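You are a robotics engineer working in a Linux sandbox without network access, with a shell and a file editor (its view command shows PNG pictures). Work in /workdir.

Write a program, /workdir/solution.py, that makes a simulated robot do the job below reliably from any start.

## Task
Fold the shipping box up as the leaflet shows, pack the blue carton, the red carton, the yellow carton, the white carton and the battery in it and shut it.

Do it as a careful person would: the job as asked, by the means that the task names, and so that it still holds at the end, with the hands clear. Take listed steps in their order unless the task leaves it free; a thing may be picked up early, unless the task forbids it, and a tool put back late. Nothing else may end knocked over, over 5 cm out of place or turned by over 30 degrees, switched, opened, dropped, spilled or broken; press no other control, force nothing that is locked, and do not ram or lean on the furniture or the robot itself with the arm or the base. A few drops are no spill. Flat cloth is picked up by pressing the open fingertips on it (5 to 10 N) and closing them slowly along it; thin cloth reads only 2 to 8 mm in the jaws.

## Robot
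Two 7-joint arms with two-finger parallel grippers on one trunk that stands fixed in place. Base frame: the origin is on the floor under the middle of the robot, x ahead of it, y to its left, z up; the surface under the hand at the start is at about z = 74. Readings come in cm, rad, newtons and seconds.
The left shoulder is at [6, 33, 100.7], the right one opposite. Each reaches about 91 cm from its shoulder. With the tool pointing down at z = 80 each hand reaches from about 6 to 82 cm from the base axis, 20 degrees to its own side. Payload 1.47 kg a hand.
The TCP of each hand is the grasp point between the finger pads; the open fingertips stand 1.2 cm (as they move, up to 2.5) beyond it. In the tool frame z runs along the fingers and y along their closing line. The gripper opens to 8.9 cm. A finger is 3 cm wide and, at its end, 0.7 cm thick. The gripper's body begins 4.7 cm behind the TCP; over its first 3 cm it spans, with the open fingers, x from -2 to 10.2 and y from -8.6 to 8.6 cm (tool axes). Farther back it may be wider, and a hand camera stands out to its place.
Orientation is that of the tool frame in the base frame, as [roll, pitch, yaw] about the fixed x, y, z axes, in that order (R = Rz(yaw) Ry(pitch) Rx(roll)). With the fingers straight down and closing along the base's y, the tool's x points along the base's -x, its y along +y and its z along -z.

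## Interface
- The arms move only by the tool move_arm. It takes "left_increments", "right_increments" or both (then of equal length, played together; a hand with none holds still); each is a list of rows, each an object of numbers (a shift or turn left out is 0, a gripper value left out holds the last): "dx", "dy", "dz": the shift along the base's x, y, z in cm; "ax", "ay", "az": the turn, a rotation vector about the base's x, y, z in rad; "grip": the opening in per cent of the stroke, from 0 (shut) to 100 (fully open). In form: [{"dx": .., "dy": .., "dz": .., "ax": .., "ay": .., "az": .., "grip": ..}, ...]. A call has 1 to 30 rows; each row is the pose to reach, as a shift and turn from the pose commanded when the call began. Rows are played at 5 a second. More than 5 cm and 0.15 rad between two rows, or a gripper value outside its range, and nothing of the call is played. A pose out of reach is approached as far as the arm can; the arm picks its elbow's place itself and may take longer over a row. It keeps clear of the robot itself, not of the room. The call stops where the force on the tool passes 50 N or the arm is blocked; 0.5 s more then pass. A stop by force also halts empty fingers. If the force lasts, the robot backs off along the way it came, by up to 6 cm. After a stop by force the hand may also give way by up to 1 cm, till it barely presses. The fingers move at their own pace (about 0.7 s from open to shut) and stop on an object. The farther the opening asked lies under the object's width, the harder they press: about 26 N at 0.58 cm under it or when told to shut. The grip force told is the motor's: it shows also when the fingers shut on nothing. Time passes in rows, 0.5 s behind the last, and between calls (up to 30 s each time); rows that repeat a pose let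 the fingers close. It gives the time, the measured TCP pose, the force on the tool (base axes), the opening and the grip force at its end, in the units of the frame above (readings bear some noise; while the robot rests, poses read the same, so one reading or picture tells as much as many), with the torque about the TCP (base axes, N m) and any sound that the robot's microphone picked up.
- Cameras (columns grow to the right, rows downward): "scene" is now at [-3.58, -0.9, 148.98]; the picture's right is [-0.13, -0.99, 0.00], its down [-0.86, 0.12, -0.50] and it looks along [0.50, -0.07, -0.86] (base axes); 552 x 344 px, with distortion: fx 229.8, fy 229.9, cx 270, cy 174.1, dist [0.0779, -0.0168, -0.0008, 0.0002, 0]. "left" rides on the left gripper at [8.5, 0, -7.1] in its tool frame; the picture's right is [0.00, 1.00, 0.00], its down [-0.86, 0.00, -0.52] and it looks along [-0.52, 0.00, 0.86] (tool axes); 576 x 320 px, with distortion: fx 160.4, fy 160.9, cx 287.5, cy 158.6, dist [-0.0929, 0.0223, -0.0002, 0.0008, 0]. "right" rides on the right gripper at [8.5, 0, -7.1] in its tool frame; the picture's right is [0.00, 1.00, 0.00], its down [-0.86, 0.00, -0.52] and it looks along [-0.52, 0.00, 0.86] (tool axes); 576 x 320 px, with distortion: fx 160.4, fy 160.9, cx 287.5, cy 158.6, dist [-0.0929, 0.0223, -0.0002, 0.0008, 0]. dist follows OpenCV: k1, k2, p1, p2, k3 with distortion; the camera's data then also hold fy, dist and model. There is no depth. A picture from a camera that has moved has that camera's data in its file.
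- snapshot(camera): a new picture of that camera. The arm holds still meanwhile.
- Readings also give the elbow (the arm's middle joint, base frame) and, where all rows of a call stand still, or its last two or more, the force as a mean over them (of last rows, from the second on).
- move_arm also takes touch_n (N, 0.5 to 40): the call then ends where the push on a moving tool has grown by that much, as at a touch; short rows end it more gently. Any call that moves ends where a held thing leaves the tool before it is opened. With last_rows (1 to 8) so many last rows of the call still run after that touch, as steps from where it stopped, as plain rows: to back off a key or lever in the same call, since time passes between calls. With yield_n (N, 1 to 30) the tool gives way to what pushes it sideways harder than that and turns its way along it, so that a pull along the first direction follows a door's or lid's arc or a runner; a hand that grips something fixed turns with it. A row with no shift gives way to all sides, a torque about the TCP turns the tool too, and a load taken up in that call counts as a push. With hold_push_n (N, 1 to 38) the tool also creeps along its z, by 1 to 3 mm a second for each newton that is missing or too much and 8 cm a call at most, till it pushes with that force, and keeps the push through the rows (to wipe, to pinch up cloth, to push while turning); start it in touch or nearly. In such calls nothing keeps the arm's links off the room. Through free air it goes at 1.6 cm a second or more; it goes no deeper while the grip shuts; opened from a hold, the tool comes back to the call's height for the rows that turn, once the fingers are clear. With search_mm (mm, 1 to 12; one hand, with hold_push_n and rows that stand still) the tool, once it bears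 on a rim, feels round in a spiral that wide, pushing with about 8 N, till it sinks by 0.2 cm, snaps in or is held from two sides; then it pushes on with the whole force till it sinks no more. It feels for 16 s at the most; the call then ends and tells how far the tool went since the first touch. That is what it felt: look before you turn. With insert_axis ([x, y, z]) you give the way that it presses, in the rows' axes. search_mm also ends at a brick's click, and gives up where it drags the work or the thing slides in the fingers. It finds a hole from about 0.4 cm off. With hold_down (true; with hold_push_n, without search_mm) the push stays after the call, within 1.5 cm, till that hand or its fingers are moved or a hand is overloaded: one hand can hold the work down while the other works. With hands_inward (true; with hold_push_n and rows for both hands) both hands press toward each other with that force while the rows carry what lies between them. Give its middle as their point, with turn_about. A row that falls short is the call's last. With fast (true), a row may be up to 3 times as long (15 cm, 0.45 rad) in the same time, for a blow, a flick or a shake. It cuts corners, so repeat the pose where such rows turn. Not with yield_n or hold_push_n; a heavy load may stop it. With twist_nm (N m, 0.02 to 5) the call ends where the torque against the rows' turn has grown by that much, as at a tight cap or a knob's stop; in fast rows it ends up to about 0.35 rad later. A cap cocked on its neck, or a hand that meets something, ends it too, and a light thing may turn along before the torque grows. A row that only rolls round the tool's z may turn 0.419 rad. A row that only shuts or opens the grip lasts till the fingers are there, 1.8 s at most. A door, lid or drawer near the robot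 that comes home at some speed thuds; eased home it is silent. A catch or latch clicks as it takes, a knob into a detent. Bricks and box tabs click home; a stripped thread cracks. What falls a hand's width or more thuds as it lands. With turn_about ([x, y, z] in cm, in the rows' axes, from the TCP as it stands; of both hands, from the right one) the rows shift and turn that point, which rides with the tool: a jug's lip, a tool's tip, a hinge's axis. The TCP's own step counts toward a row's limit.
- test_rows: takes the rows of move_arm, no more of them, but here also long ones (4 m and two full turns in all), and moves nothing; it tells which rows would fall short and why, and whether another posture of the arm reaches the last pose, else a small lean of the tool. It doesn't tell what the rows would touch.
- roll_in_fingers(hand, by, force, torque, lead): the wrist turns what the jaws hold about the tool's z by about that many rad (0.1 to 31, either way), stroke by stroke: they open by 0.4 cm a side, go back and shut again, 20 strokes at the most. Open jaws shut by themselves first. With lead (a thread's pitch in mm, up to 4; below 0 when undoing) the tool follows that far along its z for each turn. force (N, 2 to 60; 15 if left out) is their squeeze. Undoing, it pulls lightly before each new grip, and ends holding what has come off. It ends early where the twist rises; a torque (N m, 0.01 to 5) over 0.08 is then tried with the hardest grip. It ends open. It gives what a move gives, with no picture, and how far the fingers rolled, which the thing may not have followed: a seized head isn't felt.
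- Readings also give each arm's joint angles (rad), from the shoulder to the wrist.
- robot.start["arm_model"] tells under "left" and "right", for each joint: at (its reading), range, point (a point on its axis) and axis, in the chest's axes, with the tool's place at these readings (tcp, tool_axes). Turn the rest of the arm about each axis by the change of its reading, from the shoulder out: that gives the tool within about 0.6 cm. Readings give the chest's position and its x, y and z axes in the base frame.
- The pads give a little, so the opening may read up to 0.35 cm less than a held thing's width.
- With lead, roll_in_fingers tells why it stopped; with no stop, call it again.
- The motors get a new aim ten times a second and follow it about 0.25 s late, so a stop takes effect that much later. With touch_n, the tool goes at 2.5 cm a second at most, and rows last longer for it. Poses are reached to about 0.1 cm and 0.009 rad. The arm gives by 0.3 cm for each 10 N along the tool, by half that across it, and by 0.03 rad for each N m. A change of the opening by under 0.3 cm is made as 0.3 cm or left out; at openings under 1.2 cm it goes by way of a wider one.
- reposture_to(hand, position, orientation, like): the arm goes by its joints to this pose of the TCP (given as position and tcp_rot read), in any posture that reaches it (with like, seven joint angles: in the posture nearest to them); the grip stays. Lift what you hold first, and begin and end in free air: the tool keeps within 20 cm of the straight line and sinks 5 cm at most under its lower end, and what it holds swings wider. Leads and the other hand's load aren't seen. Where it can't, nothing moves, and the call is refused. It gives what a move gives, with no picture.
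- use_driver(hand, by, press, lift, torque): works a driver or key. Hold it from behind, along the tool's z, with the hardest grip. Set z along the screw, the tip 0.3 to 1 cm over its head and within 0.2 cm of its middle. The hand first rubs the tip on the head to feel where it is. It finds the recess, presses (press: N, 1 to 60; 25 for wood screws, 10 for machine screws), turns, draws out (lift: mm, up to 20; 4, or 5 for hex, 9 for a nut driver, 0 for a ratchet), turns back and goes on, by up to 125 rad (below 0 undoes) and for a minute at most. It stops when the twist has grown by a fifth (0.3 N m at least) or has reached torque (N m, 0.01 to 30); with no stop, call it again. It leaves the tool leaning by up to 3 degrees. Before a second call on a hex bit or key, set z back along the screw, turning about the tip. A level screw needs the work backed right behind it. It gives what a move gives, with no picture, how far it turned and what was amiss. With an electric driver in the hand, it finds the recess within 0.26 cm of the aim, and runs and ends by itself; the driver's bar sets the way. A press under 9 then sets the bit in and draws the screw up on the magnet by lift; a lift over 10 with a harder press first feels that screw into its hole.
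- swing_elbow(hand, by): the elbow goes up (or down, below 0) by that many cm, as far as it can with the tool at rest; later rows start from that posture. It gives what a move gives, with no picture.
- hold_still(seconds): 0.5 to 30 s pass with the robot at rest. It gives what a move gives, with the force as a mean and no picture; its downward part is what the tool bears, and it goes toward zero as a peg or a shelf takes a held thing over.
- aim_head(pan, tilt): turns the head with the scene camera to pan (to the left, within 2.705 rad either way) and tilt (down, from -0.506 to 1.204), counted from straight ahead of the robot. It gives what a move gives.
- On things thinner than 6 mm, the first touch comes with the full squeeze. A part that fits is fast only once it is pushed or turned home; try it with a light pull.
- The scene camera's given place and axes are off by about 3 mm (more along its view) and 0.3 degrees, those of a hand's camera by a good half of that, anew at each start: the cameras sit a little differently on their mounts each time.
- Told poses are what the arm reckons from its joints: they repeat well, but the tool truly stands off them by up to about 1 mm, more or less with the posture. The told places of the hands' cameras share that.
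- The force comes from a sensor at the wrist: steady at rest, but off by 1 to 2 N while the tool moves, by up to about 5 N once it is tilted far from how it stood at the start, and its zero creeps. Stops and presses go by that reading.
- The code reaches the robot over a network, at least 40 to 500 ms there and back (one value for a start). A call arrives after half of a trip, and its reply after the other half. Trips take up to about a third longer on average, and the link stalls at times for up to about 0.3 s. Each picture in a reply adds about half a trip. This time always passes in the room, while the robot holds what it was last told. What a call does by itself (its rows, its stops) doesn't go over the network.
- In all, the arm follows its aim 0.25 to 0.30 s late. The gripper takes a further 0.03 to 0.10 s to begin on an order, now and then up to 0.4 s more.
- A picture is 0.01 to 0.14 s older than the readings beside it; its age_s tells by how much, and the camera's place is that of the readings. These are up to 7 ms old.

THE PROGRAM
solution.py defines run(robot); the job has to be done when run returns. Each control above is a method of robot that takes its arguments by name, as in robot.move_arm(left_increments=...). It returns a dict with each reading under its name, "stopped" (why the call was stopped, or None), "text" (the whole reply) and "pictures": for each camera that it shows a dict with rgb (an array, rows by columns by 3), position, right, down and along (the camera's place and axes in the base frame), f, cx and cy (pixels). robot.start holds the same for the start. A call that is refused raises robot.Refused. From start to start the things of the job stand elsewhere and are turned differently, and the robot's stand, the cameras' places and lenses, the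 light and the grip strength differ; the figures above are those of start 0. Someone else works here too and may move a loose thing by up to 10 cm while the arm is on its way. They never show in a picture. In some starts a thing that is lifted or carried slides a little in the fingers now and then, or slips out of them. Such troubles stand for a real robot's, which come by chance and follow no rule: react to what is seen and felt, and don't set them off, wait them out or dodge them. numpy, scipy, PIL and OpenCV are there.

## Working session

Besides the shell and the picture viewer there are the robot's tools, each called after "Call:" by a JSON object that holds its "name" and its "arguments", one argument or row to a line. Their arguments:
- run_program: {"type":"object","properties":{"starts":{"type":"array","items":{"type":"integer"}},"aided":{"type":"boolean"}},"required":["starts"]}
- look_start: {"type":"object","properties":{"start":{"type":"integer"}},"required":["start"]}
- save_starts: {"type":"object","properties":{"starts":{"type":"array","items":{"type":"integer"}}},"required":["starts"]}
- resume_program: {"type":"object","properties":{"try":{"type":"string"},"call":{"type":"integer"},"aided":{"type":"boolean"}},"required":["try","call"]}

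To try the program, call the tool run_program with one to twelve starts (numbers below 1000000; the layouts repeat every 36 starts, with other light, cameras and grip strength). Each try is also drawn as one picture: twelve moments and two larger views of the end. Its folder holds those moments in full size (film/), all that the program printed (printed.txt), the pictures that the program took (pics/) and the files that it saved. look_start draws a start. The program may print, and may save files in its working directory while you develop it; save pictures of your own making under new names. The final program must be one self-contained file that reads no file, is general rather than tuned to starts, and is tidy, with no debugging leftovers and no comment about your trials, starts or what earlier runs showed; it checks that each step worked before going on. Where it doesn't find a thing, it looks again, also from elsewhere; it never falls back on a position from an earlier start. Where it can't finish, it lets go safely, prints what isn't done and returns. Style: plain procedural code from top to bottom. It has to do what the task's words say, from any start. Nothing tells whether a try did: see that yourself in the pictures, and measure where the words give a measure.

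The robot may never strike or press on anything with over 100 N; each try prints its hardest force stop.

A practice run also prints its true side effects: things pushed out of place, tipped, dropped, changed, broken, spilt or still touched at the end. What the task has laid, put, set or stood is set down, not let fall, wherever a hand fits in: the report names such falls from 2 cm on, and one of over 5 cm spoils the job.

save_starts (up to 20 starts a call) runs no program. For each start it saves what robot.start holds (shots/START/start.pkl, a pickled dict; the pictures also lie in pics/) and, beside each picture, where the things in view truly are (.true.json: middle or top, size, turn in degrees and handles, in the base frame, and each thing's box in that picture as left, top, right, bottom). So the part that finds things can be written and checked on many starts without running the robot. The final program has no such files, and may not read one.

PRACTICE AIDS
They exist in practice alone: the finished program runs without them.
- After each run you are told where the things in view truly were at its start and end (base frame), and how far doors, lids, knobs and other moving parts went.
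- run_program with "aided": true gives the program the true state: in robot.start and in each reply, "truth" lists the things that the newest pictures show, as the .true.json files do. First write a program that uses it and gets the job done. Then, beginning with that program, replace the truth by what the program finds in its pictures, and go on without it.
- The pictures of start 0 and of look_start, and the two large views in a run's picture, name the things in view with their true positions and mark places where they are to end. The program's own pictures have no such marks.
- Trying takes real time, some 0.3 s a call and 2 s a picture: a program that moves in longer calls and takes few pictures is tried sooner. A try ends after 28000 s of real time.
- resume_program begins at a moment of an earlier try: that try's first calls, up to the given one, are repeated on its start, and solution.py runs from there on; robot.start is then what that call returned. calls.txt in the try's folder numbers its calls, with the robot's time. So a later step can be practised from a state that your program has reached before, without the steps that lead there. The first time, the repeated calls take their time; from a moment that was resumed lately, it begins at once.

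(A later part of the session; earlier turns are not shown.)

```bash
cd /workdir && ls && ls src tools && wc -l src/*.py solution.py && cat tools/build.sh
```

```text
__pycache__
exp.py
lib0.py
lib1.py
lib2.py
pics
runs
shots
solution.py
src
start0
steps.py
tools
view
src:
a_motion.py
b_model.py
c_steps.py
v_vision.py
x_aided.py
x_dev.py
y_resume.py
z_try.py

tools:
build.sh
cam.py
dry.py
ds.py
fake.py
fake2.py
kin.py
lay.py
leaf.py
mont.py
moves.py
p.sh
parts.py
rect.py
room.py
sil.py
summ.py
t.sh
v1.py
v2.py
v3.py
v4.py
   258 src/a_motion.py
   116 src/b_model.py
   804 src/c_steps.py
   403 src/v_vision.py
   146 src/x_aided.py
   121 src/x_dev.py
    41 src/y_resume.py
    17 src/z_try.py
  1704 solution.py
  3610 total
#!/bin/bash
# build.sh dev|try|final [stop_at]
cd /workdir
MAIN="src/a_motion.py src/b_model.py src/v_vision.py src/c_steps.py"
if [ "$1" = dev ]; then (cat $MAIN; echo; echo "STOP_AT = '$2'"; cat src/x_dev.py) > solution.py; fi
if [ "$1" = try ]; then (cat $MAIN; echo; echo "STOP_AT = '$2'"; cat src/x_dev.py src/y_resume.py src/z_try.py) > solution.py; fi
if [ "$1" = final ]; then cat $MAIN | grep -v "^ *stage(what)$" > solution.py; fi
python -m py_compile solution.py && wc -l solution.py
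```

```bash
cd /workdir && cat src/a_motion.py src/b_model.py
```

```text
"""Folds the shipping box as its leaflet shows, packs four cartons and a battery in it and shuts it.

Lengths are in cm and angles in degrees.  Most places are given in the box frame: its origin lies on the table under
the middle of the box's floor, u points to the lid, v to the left and z up.  A hand is named by its side, LEFT (+1) or
RIGHT (-1).  A pose is a tuple of the TCP's position and rotation in the base frame and the opening of the jaws.
"""
import itertools
import re
from types import SimpleNamespace

import cv2
import numpy as np
from scipy import ndimage
from scipy.spatial.transform import Rotation

LEFT, RIGHT = 1, -1
HAND = {LEFT: "left", RIGHT: "right"}
U, V, Z = np.eye(3)
TABLE = 74.0
STROKE = 8.88
FINGERS_DOWN = np.diag([-1.0, 1.0, -1.0])
ELBOW_UP = [0.24, -0.36, 0.0, 2.3, 0.0, 1.2, 0.24]

# The things to pack: size, place in the box (u, v) and the direction of their long side there.
ITEMS = {
    "blue carton": ((8.8, 3.0, 2.1), (0.3, -5.4), 0),
    "red carton": ((8.8, 3.0, 2.1), (0.3, 5.4), 0),
    "yellow carton": ((5.8, 2.4, 1.8), (1.0, 0.0), 90),
    "white carton": ((5.2, 2.7, 2.0), (-2.85, 0.0), 90),
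    "battery": ((4.8, 2.6, 1.7), (4.85, 0.0), 90),
}

# What the robot knows at present: its last reply, the poses it has commanded, and where the things are.
S = SimpleNamespace()


class Snag(Exception):
    """A step went wrong in a way that a new look and another go may mend."""


class Stuck(Exception):
    """The job cannot be finished."""


# ---------------------------------------------------------------- geometry

def sind(angle):
    return np.sin(np.radians(angle))


def cosd(angle):
    return np.cos(np.radians(angle))


def wrap(angle, period=360):
    return (angle + period / 2) % period - period / 2


def bearing(vector):
    return np.degrees(np.arctan2(vector[1], vector[0]))


def level(angle):
    """The level unit vector with this bearing."""
    return np.array([cosd(angle), sind(angle), 0.0])


def slope(angle):
    """The unit vector that rises from u by this angle."""
    return np.array([cosd(angle), 0.0, sind(angle)])


def turn(axis, angle):
    return cv2.Rodrigues(np.radians(angle) * np.asarray(axis, float))[0]


def frame(x, y, yaw, tilt=0.0):
    """Origin and axes of a thing on the table.  A tilt tips the box over its front edge, or (below 0) the lid's crease."""
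    flat = turn(Z, yaw)
    axes = flat @ turn(V, -tilt)
    return np.array([x, y, TABLE]) + (axes - flat) @ U * (7.3 if tilt > 0 else -12.0), axes


def to_base(points):
    origin, axes = frame(*S.box)
    return origin + np.asarray(points, float) @ axes.T


def to_box(points):
    origin, axes = frame(*S.box)
    return (np.asarray(points, float) - origin) @ axes


def lean(toward=0, tilt=0, camera=0):
    """Tool rotation: fingers down, the hand camera at that bearing, and the wrist tilted toward another."""
    return turn(level(toward + 90), tilt) @ turn(Z, camera + 180) @ FINGERS_DOWN


def fingertip(rotation, gap, finger=None):
    """From the TCP to the point between the fingertips, or to the tip of the pad that lies toward `finger`."""
    length = np.interp(gap, [0, 0.89, 2.22, 4.44, 6.66, STROKE], [2.45, 2.51, 2.53, 2.37, 1.96, 1.23])
    side = 0 if finger is None else np.sign(rotation[:, 1] @ finger)
    return rotation @ [0, side * gap / 2, length]


def tip(point, rotation, gap=0.0, finger=None):
    """The pose that puts the fingertips at a point, with point and rotation given in the box frame."""
    return to_base(point - fingertip(rotation, gap, finger)), frame(*S.box)[1] @ rotation, gap


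def with_gap(pose, gap):
    return pose[0], pose[1], gap


def shifted(pose, shift):
    return pose[0] + frame(*S.box)[1] @ shift, pose[1], pose[2]


def raised(s, height):
    """The hand's pose, moved straight up until the TCP is at least that high over the table."""
    position, rotation, gap = S.aim[s]
    return position + Z * max(0, TABLE + height - position[2]), rotation, gap


def shoulder(s):
    return np.array([6.0, 33.0 * s, 100.7])


def overreach(s, pose):
    """How far a pose lies beyond what the arm reaches with some bend left in its elbow."""
    arm = pose[0] - 27 * pose[1][:, 2] - shoulder(s)
    along = arm @ pose[1][:, 2]
    return np.hypot(along, np.sqrt(arm @ arm - along ** 2) - 7.6) - 62.5


# ---------------------------------------------------------------- readings and motion

def reading(s, name):
    return S.reply[f"{HAND[s]}_{name}"]


def measured(s):
    return np.array(reading(s, "position"), float), Rotation.from_euler("xyz", reading(s, "tcp_rot")).as_matrix()


def tip_place(s, finger=None):
    position, rotation = measured(s)
    return to_box(position) + fingertip(frame(*S.box)[1].T @ rotation, reading(s, "finger_gap"), finger)


def force(s):
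    """The force on the tool, in the box frame."""
    return np.array(reading(s, "force"), float) @ frame(*S.box)[1]


def resync(s):
    """Takes the commanded pose from the measured one, allowing for how the arm gives under its load."""
    position, rotation = measured(s)
    load = np.array(reading(s, "force"), float)
    S.aim[s] = position - 0.05 * load * (np.linalg.norm(load) > 3), rotation, S.aim[s][2]


def make_rows(paths, step):
    """Fills in the way points of one or both hands with poses near enough to each other to be rows."""
    paths = {s: path if isinstance(path, list) else [path] for s, path in paths.items()}
    rows = [{s: S.aim[s] for s in paths}]
    for i in range(max(len(path) for path in paths.values())):
        start, legs, count = rows[-1], {}, 1
        for s, path in paths.items():
            position, rotation, gap = path[min(i, len(path) - 1)]
            spin = Rotation.from_matrix(rotation @ start[s][1].T).as_rotvec()
            legs[s] = position - start[s][0], spin, gap - start[s][2]
            count = max(count, np.linalg.norm(legs[s][0]) / step, np.linalg.norm(spin) / 0.14, abs(legs[s][2]) / 1.8)
        count = int(np.ceil(count))
        for part in np.arange(1, count + 1) / count:
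            rows.append({s: (start[s][0] + part * shift, Rotation.from_rotvec(part * spin).as_matrix() @ start[s][1],
                             start[s][2] + part * opening) for s, (shift, spin, opening) in legs.items()})
    return rows[1:]


def increment(s, pose):
    spin = Rotation.from_matrix(pose[1] @ S.aim[s][1].T).as_rotvec()
    values = [*(pose[0] - S.aim[s][0]), *spin, np.clip(100 * pose[2] / STROKE, 0, 100)]
    return dict(zip(("dx", "dy", "dz", "ax", "ay", "az", "grip"), map(float, values)))


def play(paths, step=4.0, touch=None, carrying=False):
    """Moves one or both hands through their way points.  Returns whether a touch ended the move early."""
    rows = make_rows(paths, step)
    while rows:
        count = 1
        while count < min(30, len(rows)) and all(np.trace(rows[count][s][1] @ S.aim[s][1].T) > -0.8 for s in paths):
            count += 1
        call = {f"{HAND[s]}_increments": [increment(s, row[s]) for row in rows[:count]] for s in paths}
        if touch:
            call["touch_n"] = touch
        S.reply = S.robot.move_arm(**call)
        S.clicks += sum(line.count("click") for line in S.reply["text"].splitlines() if line.startswith("heard"))
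        stop = S.reply["stopped"]
        in_row = re.search(r"stopped in row (\d+)", S.reply["text"])
        if stop and in_row:
            count = max(1, min(count, int(in_row.group(1))))
        S.aim.update(rows[count - 1])
        rows = rows[count:]
        short = [s for s in paths
                 if np.linalg.norm(measured(s)[0] - S.aim[s][0]) > 0.8 + 0.1 * np.linalg.norm(force(s))]
        if not stop and not short:
            continue
        last = dict(S.aim)
        for s in HAND if stop else short:
            resync(s)
        if not stop:
            raise Snag("an arm fell short of its pose")
        if "left the tool" in stop and not carrying:
            # Card that slides off a finger is reported like a lost load: both hands take up their poses again.
            play(last, step)
        elif touch and "as was asked" in stop:
            return True
        else:
            raise Snag(stop)
    return False


def wait(seconds):
    S.reply = S.robot.hold_still(seconds=seconds)


def set_posture(s, pose, like=ELBOW_UP):
    """Goes to a pose in free air by the joints, with the elbow up and the wrist unwound."""
    angles = Rotation.from_matrix(pose[1]).as_euler("xyz")
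    try:
        S.reply = S.robot.reposture_to(hand=HAND[s], position=pose[0].tolist(), orientation=angles.tolist(), like=like)
    except S.robot.Refused:
        play({s: with_gap(pose, S.aim[s][2])})
    resync(s)


def watch_pose(point, camera, height):
    """Fingertips that high over a point of the table (base frame), the camera looking down at that bearing from them."""
    rotation = lean(camera + 180, 20, camera)
    return np.array([point[0], point[1], TABLE + height]) - fingertip(rotation, 0), rotation, 0.0


def park_pose(s):
    return watch_pose((S.box[0] + 1, S.box[1] + 21 * s), 0, 17)


def free_hands():
    return [s for s in HAND if not S.holder or s != S.holder[0]]


def park(*hands):
    """Takes hands up and beside the box, where their cameras see it and they are out of each other's way."""
    play({s: [raised(s, 13), with_gap(park_pose(s), S.aim[s][2]), park_pose(s)] for s in hands})
    for s in hands:
        resync(s)
        if max(abs(reading(s, "joint angles")[k]) for k in (2, 4)) > 0.7:
            set_posture(s, park_pose(s))

# ---------------------------------------------------------------- the box as panels and creases

def make_panels():
    """Each panel's parent, a point on its crease, the bearing in which it leaves the crease, and its outline."""
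    def both_halves(half):
        return half + [(u, -v) for u, v in reversed(half)]

    panels = {
        "floor": (None, (0, 0), 0, both_halves([(-7.15, 9.15), (7.15, 9.15)])),
        "front wall": ("floor", (-7.15, 0), 180, both_halves([(-11.97, 9.2), (-7.15, 9.2)])),
        "wall top": ("front wall", (-11.97, 0), 180, both_halves([(-12.66, 9.0), (-11.97, 9.0)])),
        "inner wall": ("wall top", (-12.66, 0), 180, both_halves([(-17.42, 8.6), (-12.66, 8.9)])),
        "back wall": ("floor", (7.15, 0), 0, both_halves([(7.15, 9.2), (11.95, 9.2)])),
        "lid": ("back wall", (11.95, 0), 0, both_halves([(11.95, 8.8), (25.25, 8.8)])),
        "lid flap": ("lid", (25.25, 0), 0, both_halves([(25.25, 8.2), (29.5, 7.2)])),
    }
    for s, side in HAND.items():
        for name, parent, crease, out, outline in (
                ("side", "floor", (0, 9.15), 90, [(-6.9, 9.15), (-6.9, 14.0), (6.9, 14.0), (6.9, 9.15)]),
                ("front ear", f"{side} side", (-6.82, 0), 180,
                 [(-12.85, 9.35), (-12.85, 12.9), (-10.8, 13.8), (-6.82, 13.85), (-6.82, 9.35)]),
                ("back ear", f"{side} side", (6.82, 0), 0,
                 [(6.82, 9.35), (6.82, 13.85), (10.5, 13.85), (12.45, 12.9), (12.45, 9.35)]),
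                ("lid wing", "lid", (0, 8.76), 90,
                 [(12.6, 8.76), (13.1, 10.2), (14.5, 11.4), (17.2, 12.8), (23.2, 12.8), (24.7, 8.76)])):
            panels[f"{side} {name}"] = parent, (crease[0], crease[1] * s), out * s, [(u, v * s) for u, v in outline][::s]
    return panels


PANELS = make_panels()
FRONT = "front wall", "wall top", "inner wall", "left side", "right side", "left front ear", "right front ear"
HALF_CARD = 0.15
CORNERS = {name: np.array([(u, v, z) for u, v in outline for z in (-HALF_CARD, HALF_CARD)])
           for name, (*_, outline) in PANELS.items()}


def panel_frames(place, fold):
    """For each panel the shift and rotation that take its points on the flat blank to the base frame."""
    origin, axes = frame(*place)
    frames = {None: (origin + HALF_CARD * axes[:, 2], axes)}
    for name, (parent, crease, out, _) in PANELS.items():
        shift, rotation = frames[parent]
        bend, pivot = turn(level(out - 90), fold[name]), np.array([*crease, 0])
        frames[name] = shift + rotation @ (pivot - bend @ pivot), rotation @ bend
    return frames


def panel_grid(name, pitch):
    """Points spread over a panel of the flat blank."""
    outline = np.array(PANELS[name][3], np.float32)
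    low, high = outline.min(0) + 0.05, outline.max(0) - 0.05
    us, vs = (np.linspace(a, b, int((b - a) / pitch) + 2) for a, b in zip(low, high))
    return np.array([(u, v, 0) for u in us for v in vs if cv2.pointPolygonTest(outline, (u, v), False) >= 0])


GRIDS = {name: panel_grid(name, 0.7) for name in PANELS}


def box_points():
    frames = panel_frames(S.box, S.fold)
    return np.vstack([frames[name][0] + grid @ frames[name][1].T for name, grid in GRIDS.items()])


def ground(x, y):
    """The height of what an item at this place lies on."""
    u, v, _ = to_box((x, y, TABLE))
    return 2 * HALF_CARD if abs(u) < 7 and abs(v) < 9 else 0.0


# ---------------------------------------------------------------- what stands in the way

CELL, CELLS = 0.5, 121


def map_cells(centre):
    steps = (np.arange(CELLS) - CELLS // 2) * CELL
    return np.stack(np.meshgrid(centre[0] + steps, centre[1] + steps, indexing="ij"), -1)


def cell_of(centre, points):
    return tuple(np.clip(np.round((points[:, :2] - centre) / CELL).astype(int) + CELLS // 2, 0, CELLS - 1).T)


def footprint(cells, name, margin):
    x, y, yaw, size = S.items[name]
    local = np.abs((cells - (x, y)) @ turn(Z, yaw)[:2, :2])
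    return (local < np.array(size[:2]) / 2 + margin).all(-1)


def height_map(name):
    """How high things stand round an item, which is itself left out."""
    centre = np.array(S.items[name][:2])
    cells = map_cells(centre)
    heights = clutter_heights(cells)
    for other in S.items:
        heights[footprint(cells, other, 1.3)] = 0
    for other in set(S.items) - {name}:
        heights[footprint(cells, other, 0)] = S.items[other][3][2] + ground(*S.items[other][:2])
    card = box_points()
    card = card[card[:, 2] > TABLE + 1]
    np.maximum.at(heights, cell_of(centre, card), card[:, 2] - TABLE)
    return centre, heights, ndimage.maximum_filter(heights, 3), ndimage.maximum_filter(heights, 7)


def collisions(heights, points):
    """A measure of how many of the points are in or near something."""
    cells, z = cell_of(heights[0], points), points[:, 2] - TABLE
    inside, near = (z < heights[2][cells]).sum(), ((z < heights[3][cells] + 1) & (heights[3][cells] > 0)).sum()
    return np.sqrt(inside) + 0.1 * np.sqrt(near) + (z < 0.1).sum()


def elbow_room(heights, point):
    """The distance from a point to the nearest thing."""
    taken = map_cells(heights[0])[heights[1] > 0]
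    return np.linalg.norm(taken - point[:2], axis=1).min() if len(taken) else np.inf
```

```bash
cd /workdir && cat src/v_vision.py
```

```text
# ---------------------------------------------------------------- pictures as maps of the table

PITCH, PLANE = 0.25, TABLE + 1
MAP_X, MAP_Y = np.meshgrid(np.arange(10, 110, PITCH), np.arange(-70, 70, PITCH))
MAP_CORNER = np.array([MAP_X[0, 0], MAP_Y[0, 0]])


def picture_axes(picture):
    return np.array([picture["right"], picture["down"], picture["along"]], float)


def pixels(picture, points):
    """Where points of the base frame show in a picture; those out of its sight get a place outside it."""
    x, y, depth = np.moveaxis((points - picture["position"]) @ picture_axes(picture).T, -1, 0)
    depth = np.maximum(depth, 0.05 + np.hypot(x, y) / 3)
    x, y = x / depth, y / depth
    k1, k2, p1, p2, k3 = picture["dist"]
    r2 = x * x + y * y
    gain = 1 + r2 * (k1 + r2 * (k2 + r2 * k3))
    gain = np.where(r2 < (picture["cx"] ** 2 + picture["cy"] ** 2) * 1.3 / picture["f"] ** 2, gain, 2)
    return np.stack([picture["cx"] + picture["f"] * (x * gain + 2 * p1 * x * y + p2 * (r2 + 2 * x * x)),
                     picture["cy"] + picture["fy"] * (y * gain + 2 * p2 * x * y + p1 * (r2 + 2 * y * y))], -1)


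def own_gripper(picture, s):
    """The part of a hand camera's picture that its own fingers and gripper fill."""
    hidden = np.zeros(picture["rgb"].shape[:2], np.uint8)
    hidden[int(picture["cy"] + 0.58 * picture["fy"]):] = 1
    position, rotation = measured(s)
    gap = reading(s, "finger_gap")
    end = position + fingertip(rotation, gap)
    for side in (-1, 1):
        for rings in (((-0.2, 1.2), (3.6, 1.7)), ((3.0, 1.7), (4.5, 3.2), (7, 5.0))):
            corners = [(x, side * (gap / 2 + out), -back) for back, thick in rings
                       for out in (-0.25, thick) for x in (-1.7, 1.7)]
            cv2.fillConvexPoly(hidden, cv2.convexHull(np.int32(pixels(picture, end + corners @ rotation.T))), 1)
    return hidden


def arm_cover(picture, s):
    """The part of a picture that an arm and its hand may fill."""
    covered = np.zeros(picture["rgb"].shape[:2], np.uint8)
    position, rotation = measured(s)
    joints = shoulder(s), np.array(reading(s, "elbow")), position - 27 * rotation[:, 2], position - 15 * rotation[:, 2]
    balls = [(point, 1.8) for point in hand_points((position, rotation, reading(s, "finger_gap")))]
    balls += [(point, radius) for a, b, radius in zip(joints, joints[1:], (10, 9, 6)) for point in np.linspace(a, b, 12)]
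    for point, radius in balls:
        depth = (point - picture["position"]) @ picture["along"]
        if depth > radius:
            centre = np.int32(pixels(picture, point))
            cv2.circle(covered, centre.tolist(), int(radius * picture["f"] / depth), 1, -1)
    return covered


def mat_colour(chroma):
    """The colour of the green mat, which is the greenest thing that takes up much of the picture."""
    greenness = -chroma @ [2, 1]
    colour = np.median(chroma[greenness > np.percentile(greenness, 90)], axis=0)
    for _ in range(3):
        colour = np.median(chroma[np.linalg.norm(chroma - colour, axis=1) < 0.08], axis=0)
    return colour


def mount_error(axes, error):
    """A camera's shift and rotation in the base frame, from shifts along and turns about its own axes."""
    return error[:3] @ axes, turn(error[3:] @ axes, 1)


def make_view(camera, picture):
    """Throws a picture on to the table and sorts its colours, which are measured against those of the mat."""
    shift, rotation = mount_error(picture_axes(picture), S.mount[camera])
    picture = {**picture, "position": picture["position"] + shift,
               **dict(zip(("right", "down", "along"), picture_axes(picture) @ rotation.T))}
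    rgb = cv2.GaussianBlur(picture["rgb"].astype(np.float32), (0, 0), 0.7)
    where = np.float32(pixels(picture, np.dstack([MAP_X, MAP_Y, np.full_like(MAP_X, PLANE)])))
    open_view = MAP_X > S.table_front + 1.2
    for s in HAND:
        if camera == HAND[s]:
            rgb[own_gripper(picture, s) > 0] = np.nan
        else:
            open_view &= cv2.remap(arm_cover(picture, s), where, None, cv2.INTER_NEAREST) == 0
    log = np.log(cv2.remap(rgb, where, None, cv2.INTER_LINEAR, borderValue=[np.nan] * 3) + 3)
    seen, chroma = np.isfinite(log[..., 1]), log[..., [0, 2]] - log[..., [1]]
    if camera not in S.mat_colour:
        S.mat_colour[camera] = mat_colour(chroma[seen])
    red, blue = np.moveaxis(chroma - S.mat_colour[camera], -1, 0)
    # Tan runs from 0 on the mat to 1 on the card, and tint is what lies off that line.
    tan, tint = 2.52 * red - 1.43 * blue, 0.49 * red + 0.87 * blue
    on_line = np.abs(tint + 0.05 * np.maximum(tan - 1, 0)) < 0.085
    neutral = (np.hypot(red - 0.15, blue - 0.11) < 0.115) & open_view
    mat, grey = on_line & (np.abs(tan) < 0.58), neutral & (MAP_Y < S.mat_edge + 1)
    light = log[..., 1] - np.median(log[mat | grey, 1]) if (mat | grey).any() else log[..., 1]
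    table = mat & (light > -0.9) | grey & (np.abs(light + 0.1) < 0.5)
    masks = {
        "mat": mat & table,
        "table": table,
        "card": on_line & (tan > 0.58) & (tan < 2.1) & (light > -1.4) & (MAP_X > S.table_front + 1.2),
        "neutral": neutral & ~table,
        "blue carton": (red < 0) & (blue > 0.3),
        "red carton": (red > 0.55) & (blue > -0.14),
        "yellow carton": (blue < -0.55) & (red < 0.7) & (tint < -0.25),
        "white carton": neutral & ~table & (light > 0.2),
        "battery": neutral & ~table & (light < 0.2),
    }
    eye = np.array(picture["position"], float)
    return SimpleNamespace(camera=camera, eye=eye, axes=picture_axes(picture), seen=seen, light=light, masks=masks,
                           weight=(picture["f"] / (eye[2] - TABLE) / 5.5) ** 2)


def map_places(view, points):
    """The columns and rows of a view's map at which points show."""
    rise = np.maximum(view.eye[2] - points[..., 2:], 1)
    return (view.eye[:2] + (points[..., :2] - view.eye[:2]) * (view.eye[2] - PLANE) / rise - MAP_CORNER) / PITCH


def window(centre, reach):
    """The rows and columns of the maps that lie round a place."""
    low, high = ((np.array(centre[:2]) + way - MAP_CORNER) / PITCH for way in (-reach, reach))
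    return tuple(slice(int(np.clip(low[k], 0, size - 8)), int(np.clip(high[k], 8, size)))
                 for k, size in zip((1, 0), MAP_X.shape))


def draw(view, solids, cut, fineness=1):
    """A window of a view's map that tells by number which convex solid shows where.  Solids are given by corners."""
    image = np.zeros(np.multiply(MAP_X[cut].shape, fineness), np.uint8)
    for number, corners in enumerate(solids, 1):
        places = (map_places(view, corners) - (cut[1].start, cut[0].start) + 0.5) * fineness - 0.5
        cv2.fillConvexPoly(image, cv2.convexHull(np.int32(places * 16)), number, shift=4)
    return image


def silhouette(view, solids, cut):
    """How much of each cell of a window the solids cover."""
    covered = np.minimum(draw(view, solids, cut, 3), 1) * np.uint8(9)
    return cv2.resize(covered, MAP_X[cut].shape[::-1], interpolation=cv2.INTER_AREA).astype(np.float32) / 9


def evidence(view, thing, cut=np.s_[:, :]):
    """A map that is 1 where a view shows the thing's colour, -1 where it shows bare ground, and 0 elsewhere."""
    u, v, _ = np.moveaxis(to_box(np.dstack([MAP_X[cut], MAP_Y[cut], 0 * MAP_X[cut] + TABLE])), -1, 0)
    bare = view.masks["table"][cut] | view.masks["card"][cut] & (np.abs(u) < 8) & (np.abs(v) < 10)
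    return np.float32(np.where(view.masks[thing][cut], 1, -1.0 * bare))


def align(views, thing, solids_of, start, spread, cut):
    """Adjusts the figures that place a thing, each within about its spread, until its silhouettes fit the views."""
    start, spread = np.array(start, float), np.array(spread, float)
    figures, shown = start.copy(), [evidence(view, thing, cut) for view in views]
    for blur in (1.2, 0.8, 0.5, 0.3, 0.3, 0.2, 0.2):
        nudges = np.diag(np.maximum(spread * blur / 3, np.minimum(spread, 0.1)))
        matrix, vector = np.diag(spread ** -2.0), (start - figures) / spread ** 2
        for view, seen in zip(views, shown):
            def cover(nudge):
                return silhouette(view, solids_of(figures + nudge, view), cut)

            def smooth(image):
                return cv2.GaussianBlur(image * np.abs(seen), (0, 0), blur / PITCH).ravel()

            slopes = np.array([smooth(cover(nudge) - cover(-nudge)) / (2 * nudge.sum()) for nudge in nudges])
            gain = 4 * view.weight * blur
            matrix += gain * slopes @ slopes.T
            vector += gain * slopes @ smooth((seen + 1) / 2 - cover(0))
        figures += np.linalg.solve(matrix, vector)
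    return figures


def halo(cover):
    """The cells that lie just outside a silhouette."""
    distance = ndimage.distance_transform_edt(cover < 0.5) * PITCH
    return (distance > 0.5) & (distance < 1.6)


def search(views, thing, solids_at, centre, size, yaws, count=1):
    """The likeliest places (x, y, yaw) of a thing, found by sliding its silhouettes at a centre over the maps."""
    cut = window(centre, size)
    anchor = np.round((np.array(centre[:2]) - MAP_CORNER) / PITCH).astype(int) - (cut[1].start, cut[0].start)
    shown, scores = [min(view.weight, 1) ** 0.5 * evidence(view, thing) for view in views], []
    for yaw in yaws:
        covers = [silhouette(view, solids_at(*centre[:2], yaw), cut) for view in views]
        patterns = [cover / cover.sum() - halo(cover) / halo(cover).sum() / 2 for cover in covers]
        scores.append(sum(cv2.filter2D(seen, -1, pattern, anchor=tuple(anchor), borderType=cv2.BORDER_CONSTANT)
                          for seen, pattern in zip(shown, patterns)))
    best, places = np.max(scores, axis=0), []
    for _ in range(count):
        cell = np.unravel_index(best.argmax(), best.shape)
        places.append((MAP_X[cell], MAP_Y[cell], yaws[np.argmax([score[cell] for score in scores])]))
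        best[np.hypot(MAP_X - MAP_X[cell], MAP_Y - MAP_Y[cell]) < 5] = -np.inf
    return places


def shares(view, thing, solids, cut):
    """The shares of a silhouette that show the thing and bare ground, and the same of the cells just outside it."""
    cover, seen = silhouette(view, solids, cut), evidence(view, thing, cut)
    return [(seen[cells] == value).sum() / max(1, cells.sum()) for cells in (cover > 0.5, halo(cover)) for value in (1, -1)]


# ---------------------------------------------------------------- looking

LEVELS = np.arange(1, 24)


def look(*cameras):
    """Views from new pictures.  The space through which they show the table is noted as free."""
    views = [make_view(camera, S.robot.snapshot(camera=camera)["pictures"][camera]) for camera in cameras]
    for view in views:
        bare = cv2.morphologyEx(np.uint8(view.masks["table"]), cv2.MORPH_CLOSE, np.ones((4, 4)))
        bare = cv2.erode(bare, np.ones((3, 3)))
        for free, height in zip(S.free, LEVELS[LEVELS < view.eye[2] - TABLE - 3]):
            places = map_places(view, np.dstack([MAP_X, MAP_Y, np.full_like(MAP_X, TABLE + height)]))
            free |= cv2.remap(bare, np.float32(places), None, cv2.INTER_NEAREST) > 0
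    return views


def clutter_heights(cells):
    """How high anything may stand at these places, for all that the pictures so far have shown."""
    heights = np.cumprod(~S.free, axis=0).sum(0) * (MAP_X > S.table_front + 2)
    heights = np.float32(np.where(heights > 0, heights + 0.5, 0))
    return cv2.remap(heights, np.float32((cells - MAP_CORNER) / PITCH), None, cv2.INTER_NEAREST)


def box_solids(place, fold):
    frames = panel_frames((*place[:3], 0), fold)
    return [frames[name][0] + corners @ frames[name][1].T for name, corners in CORNERS.items()]


def box_window():
    return window(to_base((7, 0, 0)), 32)


def likeness(views, fold):
    """How well a folding of the box explains the views: by its outline, and by the light and dark of its panels."""
    solids, cut, total = sorted(box_solids(S.box, fold), key=lambda corners: corners[:, 2].mean()), box_window(), 0
    for view in views:
        panels, card = draw(view, solids, cut), view.masks["card"][cut]
        outline = (card & (panels > 0)).sum() - (view.masks["table"][cut] & (panels > 0)).sum()
        sums, counts = np.bincount(panels[card], view.light[cut][card]), np.bincount(panels[card])
        total += view.weight * PITCH ** 2 * (outline + 4 * (sums ** 2 / np.maximum(counts, 1)).sum())
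    return total


def read_creases(views, creases):
    """Finds the angles of these creases.  Where the views leave one open, it stays as it was expected."""
    expected = np.array([S.fold[name] for name in creases])

    def merit(angles):
        return likeness(views, {**S.fold, **dict(zip(creases, angles))}) - min(3, abs(angles - expected).sum() / 5)

    choices = [range(0, {"wall top": 1, "inner wall": 101}.get(name, 131), 10) for name in creases]
    best = max([expected, *map(np.array, itertools.product(*choices))], key=merit)
    best = max((best + step for step in itertools.product((0, -3, 3, -6, 6), repeat=len(creases))), key=merit)
    S.fold.update(zip(creases, np.maximum(best, 0)))


def fit_box(views):
    """Refines the box's place, with the angles of the panels that stand free.  Returns whether it fits the views."""
    locked = FRONT if S.fold["wall top"] > 70 else ()
    free = [name for name, angle in S.fold.items() if angle > 12 and name not in locked and "ear" not in name]

    def solids_of(figures, _=None):
        return box_solids(figures, {**S.fold, **dict(zip(free, figures[3:]))})

    start = [*S.box[:3], *[S.fold[name] for name in free]]
    figures = align(views, "card", solids_of, start, [1, 1, 2] + [3] * len(free), box_window())
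    S.box = (*figures[:3], 0.0)
    S.fold.update(zip(free, figures[3:]))
    card, table, card_beside, _ = np.average([shares(view, "card", solids_of(figures), box_window()) for view in views],
                                             axis=0, weights=[view.weight for view in views])
    return card > 0.2 and table < 0.07 * card and card_beside < 0.12


def find_box(views, yaws):
    """Searches the views for the box, wherever it has got to."""
    for _ in range(2):
        S.box = (*search(views, "card", lambda *place: box_solids(place, S.fold), S.box, 40, yaws)[0], 0.0)
        yaws = S.box[2] + np.arange(-6, 7, 3)


def look_at_box(*creases):
    """Finds out where the box and the items are now, and how far these groups of creases are bent."""
    views = look("scene", *[HAND[s] for s in free_hands()])
    place, fold = S.box, S.fold
    for lost in (False, True):
        S.box, S.fold = place, dict(fold)
        if lost:
            find_box(views, place[2] + np.arange(-40, 41, 8))
        for group in creases:
            read_creases(views, group)
        if fit_box(views):
            break
    else:
        S.box, S.fold = place, fold
        raise Snag("the box does not look as it should")
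    for name in ITEMS if S.fold["lid"] < 30 else ():
        track_item(views, name)


def item_solids(name, x, y, yaw, heights=(0, 1)):
    size = ITEMS[name][0]
    corners = np.array(list(itertools.product((-0.5, 0.5), (-0.5, 0.5), heights))) * size
    return [corners @ turn(Z, yaw).T + (x, y, TABLE + ground(x, y))]


def fit_item(views, name, place, anew=False):
    """Refines a guess at an item's place, and notes it if the views bear it out."""
    # Shade and gloss blur the line between white and black, which counts only when the item is found anew.
    cut, colour = window(place, 10), "neutral" if name in ("white carton", "battery") else name
    place = align(views, colour, lambda figures, _: item_solids(name, *figures), place[:3], [1.5, 1.5, 15], cut)
    solids = item_solids(name, *place)
    item, bare, item_beside, bare_beside = np.transpose([shares(view, colour, solids, cut) for view in views])
    plain = (item > 0.45) & (item_beside < 0.15) & (bare_beside > 0.4)
    if anew:
        plain &= [shares(view, name, solids, cut)[0] > 0.35 for view in views]
        plain &= all(np.hypot(*(place[:2] - other[:2])) > 2 for other in S.items.values())
    if not plain.any() or bare.max() > 0.45:
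        return False
    S.items[name] = (*place, ITEMS[name][0])
    return True


def track_item(views, name):
    """Returns whether the views show an item.  One that is merely hidden is taken to lie where it lay."""
    if name in S.items:
        place = S.items[name][:3]
        if fit_item(views, name, place):
            return True
        if max(shares(view, name, item_solids(name, *place), window(place, 10))[1] for view in views) < 0.4:
            return False
        del S.items[name]
    guesses = search(views, name, lambda *place: item_solids(name, *place, (0.5,)), S.box, 8, np.arange(0, 180, 15), 3)
    return any(fit_item(views, name, guess, anew=True) for guess in guesses)


def look_at_item(s, name):
    if not track_item(look(HAND[s]), name):
        S.items.pop(name, None)
        raise Snag(f"the {name} is not where it was thought to be")


def watch(s, point, height=15):
    """Takes a hand from beside the box to where its camera sees a point of the table."""
    away = (point - shoulder(s)) * [1, 1, 0]
    camera = bearing(away)
    pose = watch_pose(shoulder(s) + level(camera) * np.clip(np.linalg.norm(away) - 5, 36, 68), camera, height)
    play({s: [shifted(park_pose(s), 5 * Z), shifted(pose, (20 - height) * Z), pose]})


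def find_items():
    """Looks over the table from more and more places until every item has been seen."""
    for ahead, aside in ((20, 22), (5, 30), (-6, 22), (28, 30), (0, 5)):
        for s in HAND:
            if len(S.items) < len(ITEMS):
                watch(s, np.array([min(S.box[0] + ahead, 74), S.box[1] + aside * s, TABLE]), 17)
                views = look("scene", HAND[s])
                for name in ITEMS:
                    track_item(views, name)
                play({s: shifted(S.aim[s], 3 * Z)})
                park(s)


def find_table(view):
    """Notes the table's front edge and the right edge of the mat, beyond which the table is grey."""
    mat = ndimage.binary_opening(view.masks["mat"], np.ones((12, 12)))
    if not mat.any():
        raise Stuck("the table is not in sight")
    stretch = (view.eye[2] - TABLE) / (view.eye[2] - PLANE)
    S.table_front, S.mat_edge = view.eye[:2] + stretch * ([MAP_X[mat].min(), MAP_Y[mat].min()] - view.eye[:2])


def calibrate(views):
    """Finds how the cameras truly sit on their mounts, from views of the flat blank at two turns of each wrist."""
    cameras = list(S.mount)

    def solids_of(figures, view):
        shift, rotation = mount_error(view.axes, figures[3:].reshape(-1, 6)[cameras.index(view.camera)])
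        return [view.eye + (corners - view.eye - shift) @ rotation for corners in box_solids(figures, S.fold)]

    spread = np.ravel([np.array([1, 1, 1.7, 1, 1, 1]) * (0.3 if camera == "scene" else 0.17) for camera in cameras])
    figures = align(views, "card", solids_of, [*S.box[:3], *0 * spread], [1, 1, 2, *spread], box_window())
    if max(shares(view, "card", solids_of(figures, view), box_window())[1] for view in views) > 0.04:
        raise Snag("the blank has moved between the views")
    S.box, S.mount = (*figures[:3], 0.0), dict(zip(cameras, figures[3:].reshape(-1, 6)))


def survey():
    """Finds the table and the flat blank, and calibrates the cameras on the blank."""
    S.mount = {camera: np.zeros(6) for camera in S.mount}
    pictures = {camera: S.robot.snapshot(camera=camera)["pictures"][camera] for camera in S.mount}
    find_table(make_view("scene", pictures["scene"]))
    find_box([make_view(*picture) for picture in pictures.items()], np.arange(-64, 65, 8))
    play({s: with_gap(S.aim[s], 0) for s in HAND})
    for s in HAND:
        set_posture(s, park_pose(s))
    views = look(*S.mount)
    if not fit_box(views):
        raise Snag("the blank has not been found")
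    for s in HAND:
        play({s: watch_pose(to_base((4, 0, 0)) + 8 * s * V, -90 * s, 17)})
        views += look(HAND[s])
        park(s)
    calibrate(views)
    S.blank = np.array(S.box)
    S.free[:, draw(SimpleNamespace(eye=1e4 * Z), box_solids(S.box, S.fold), np.s_[0:, 0:]) > 0] = True
```

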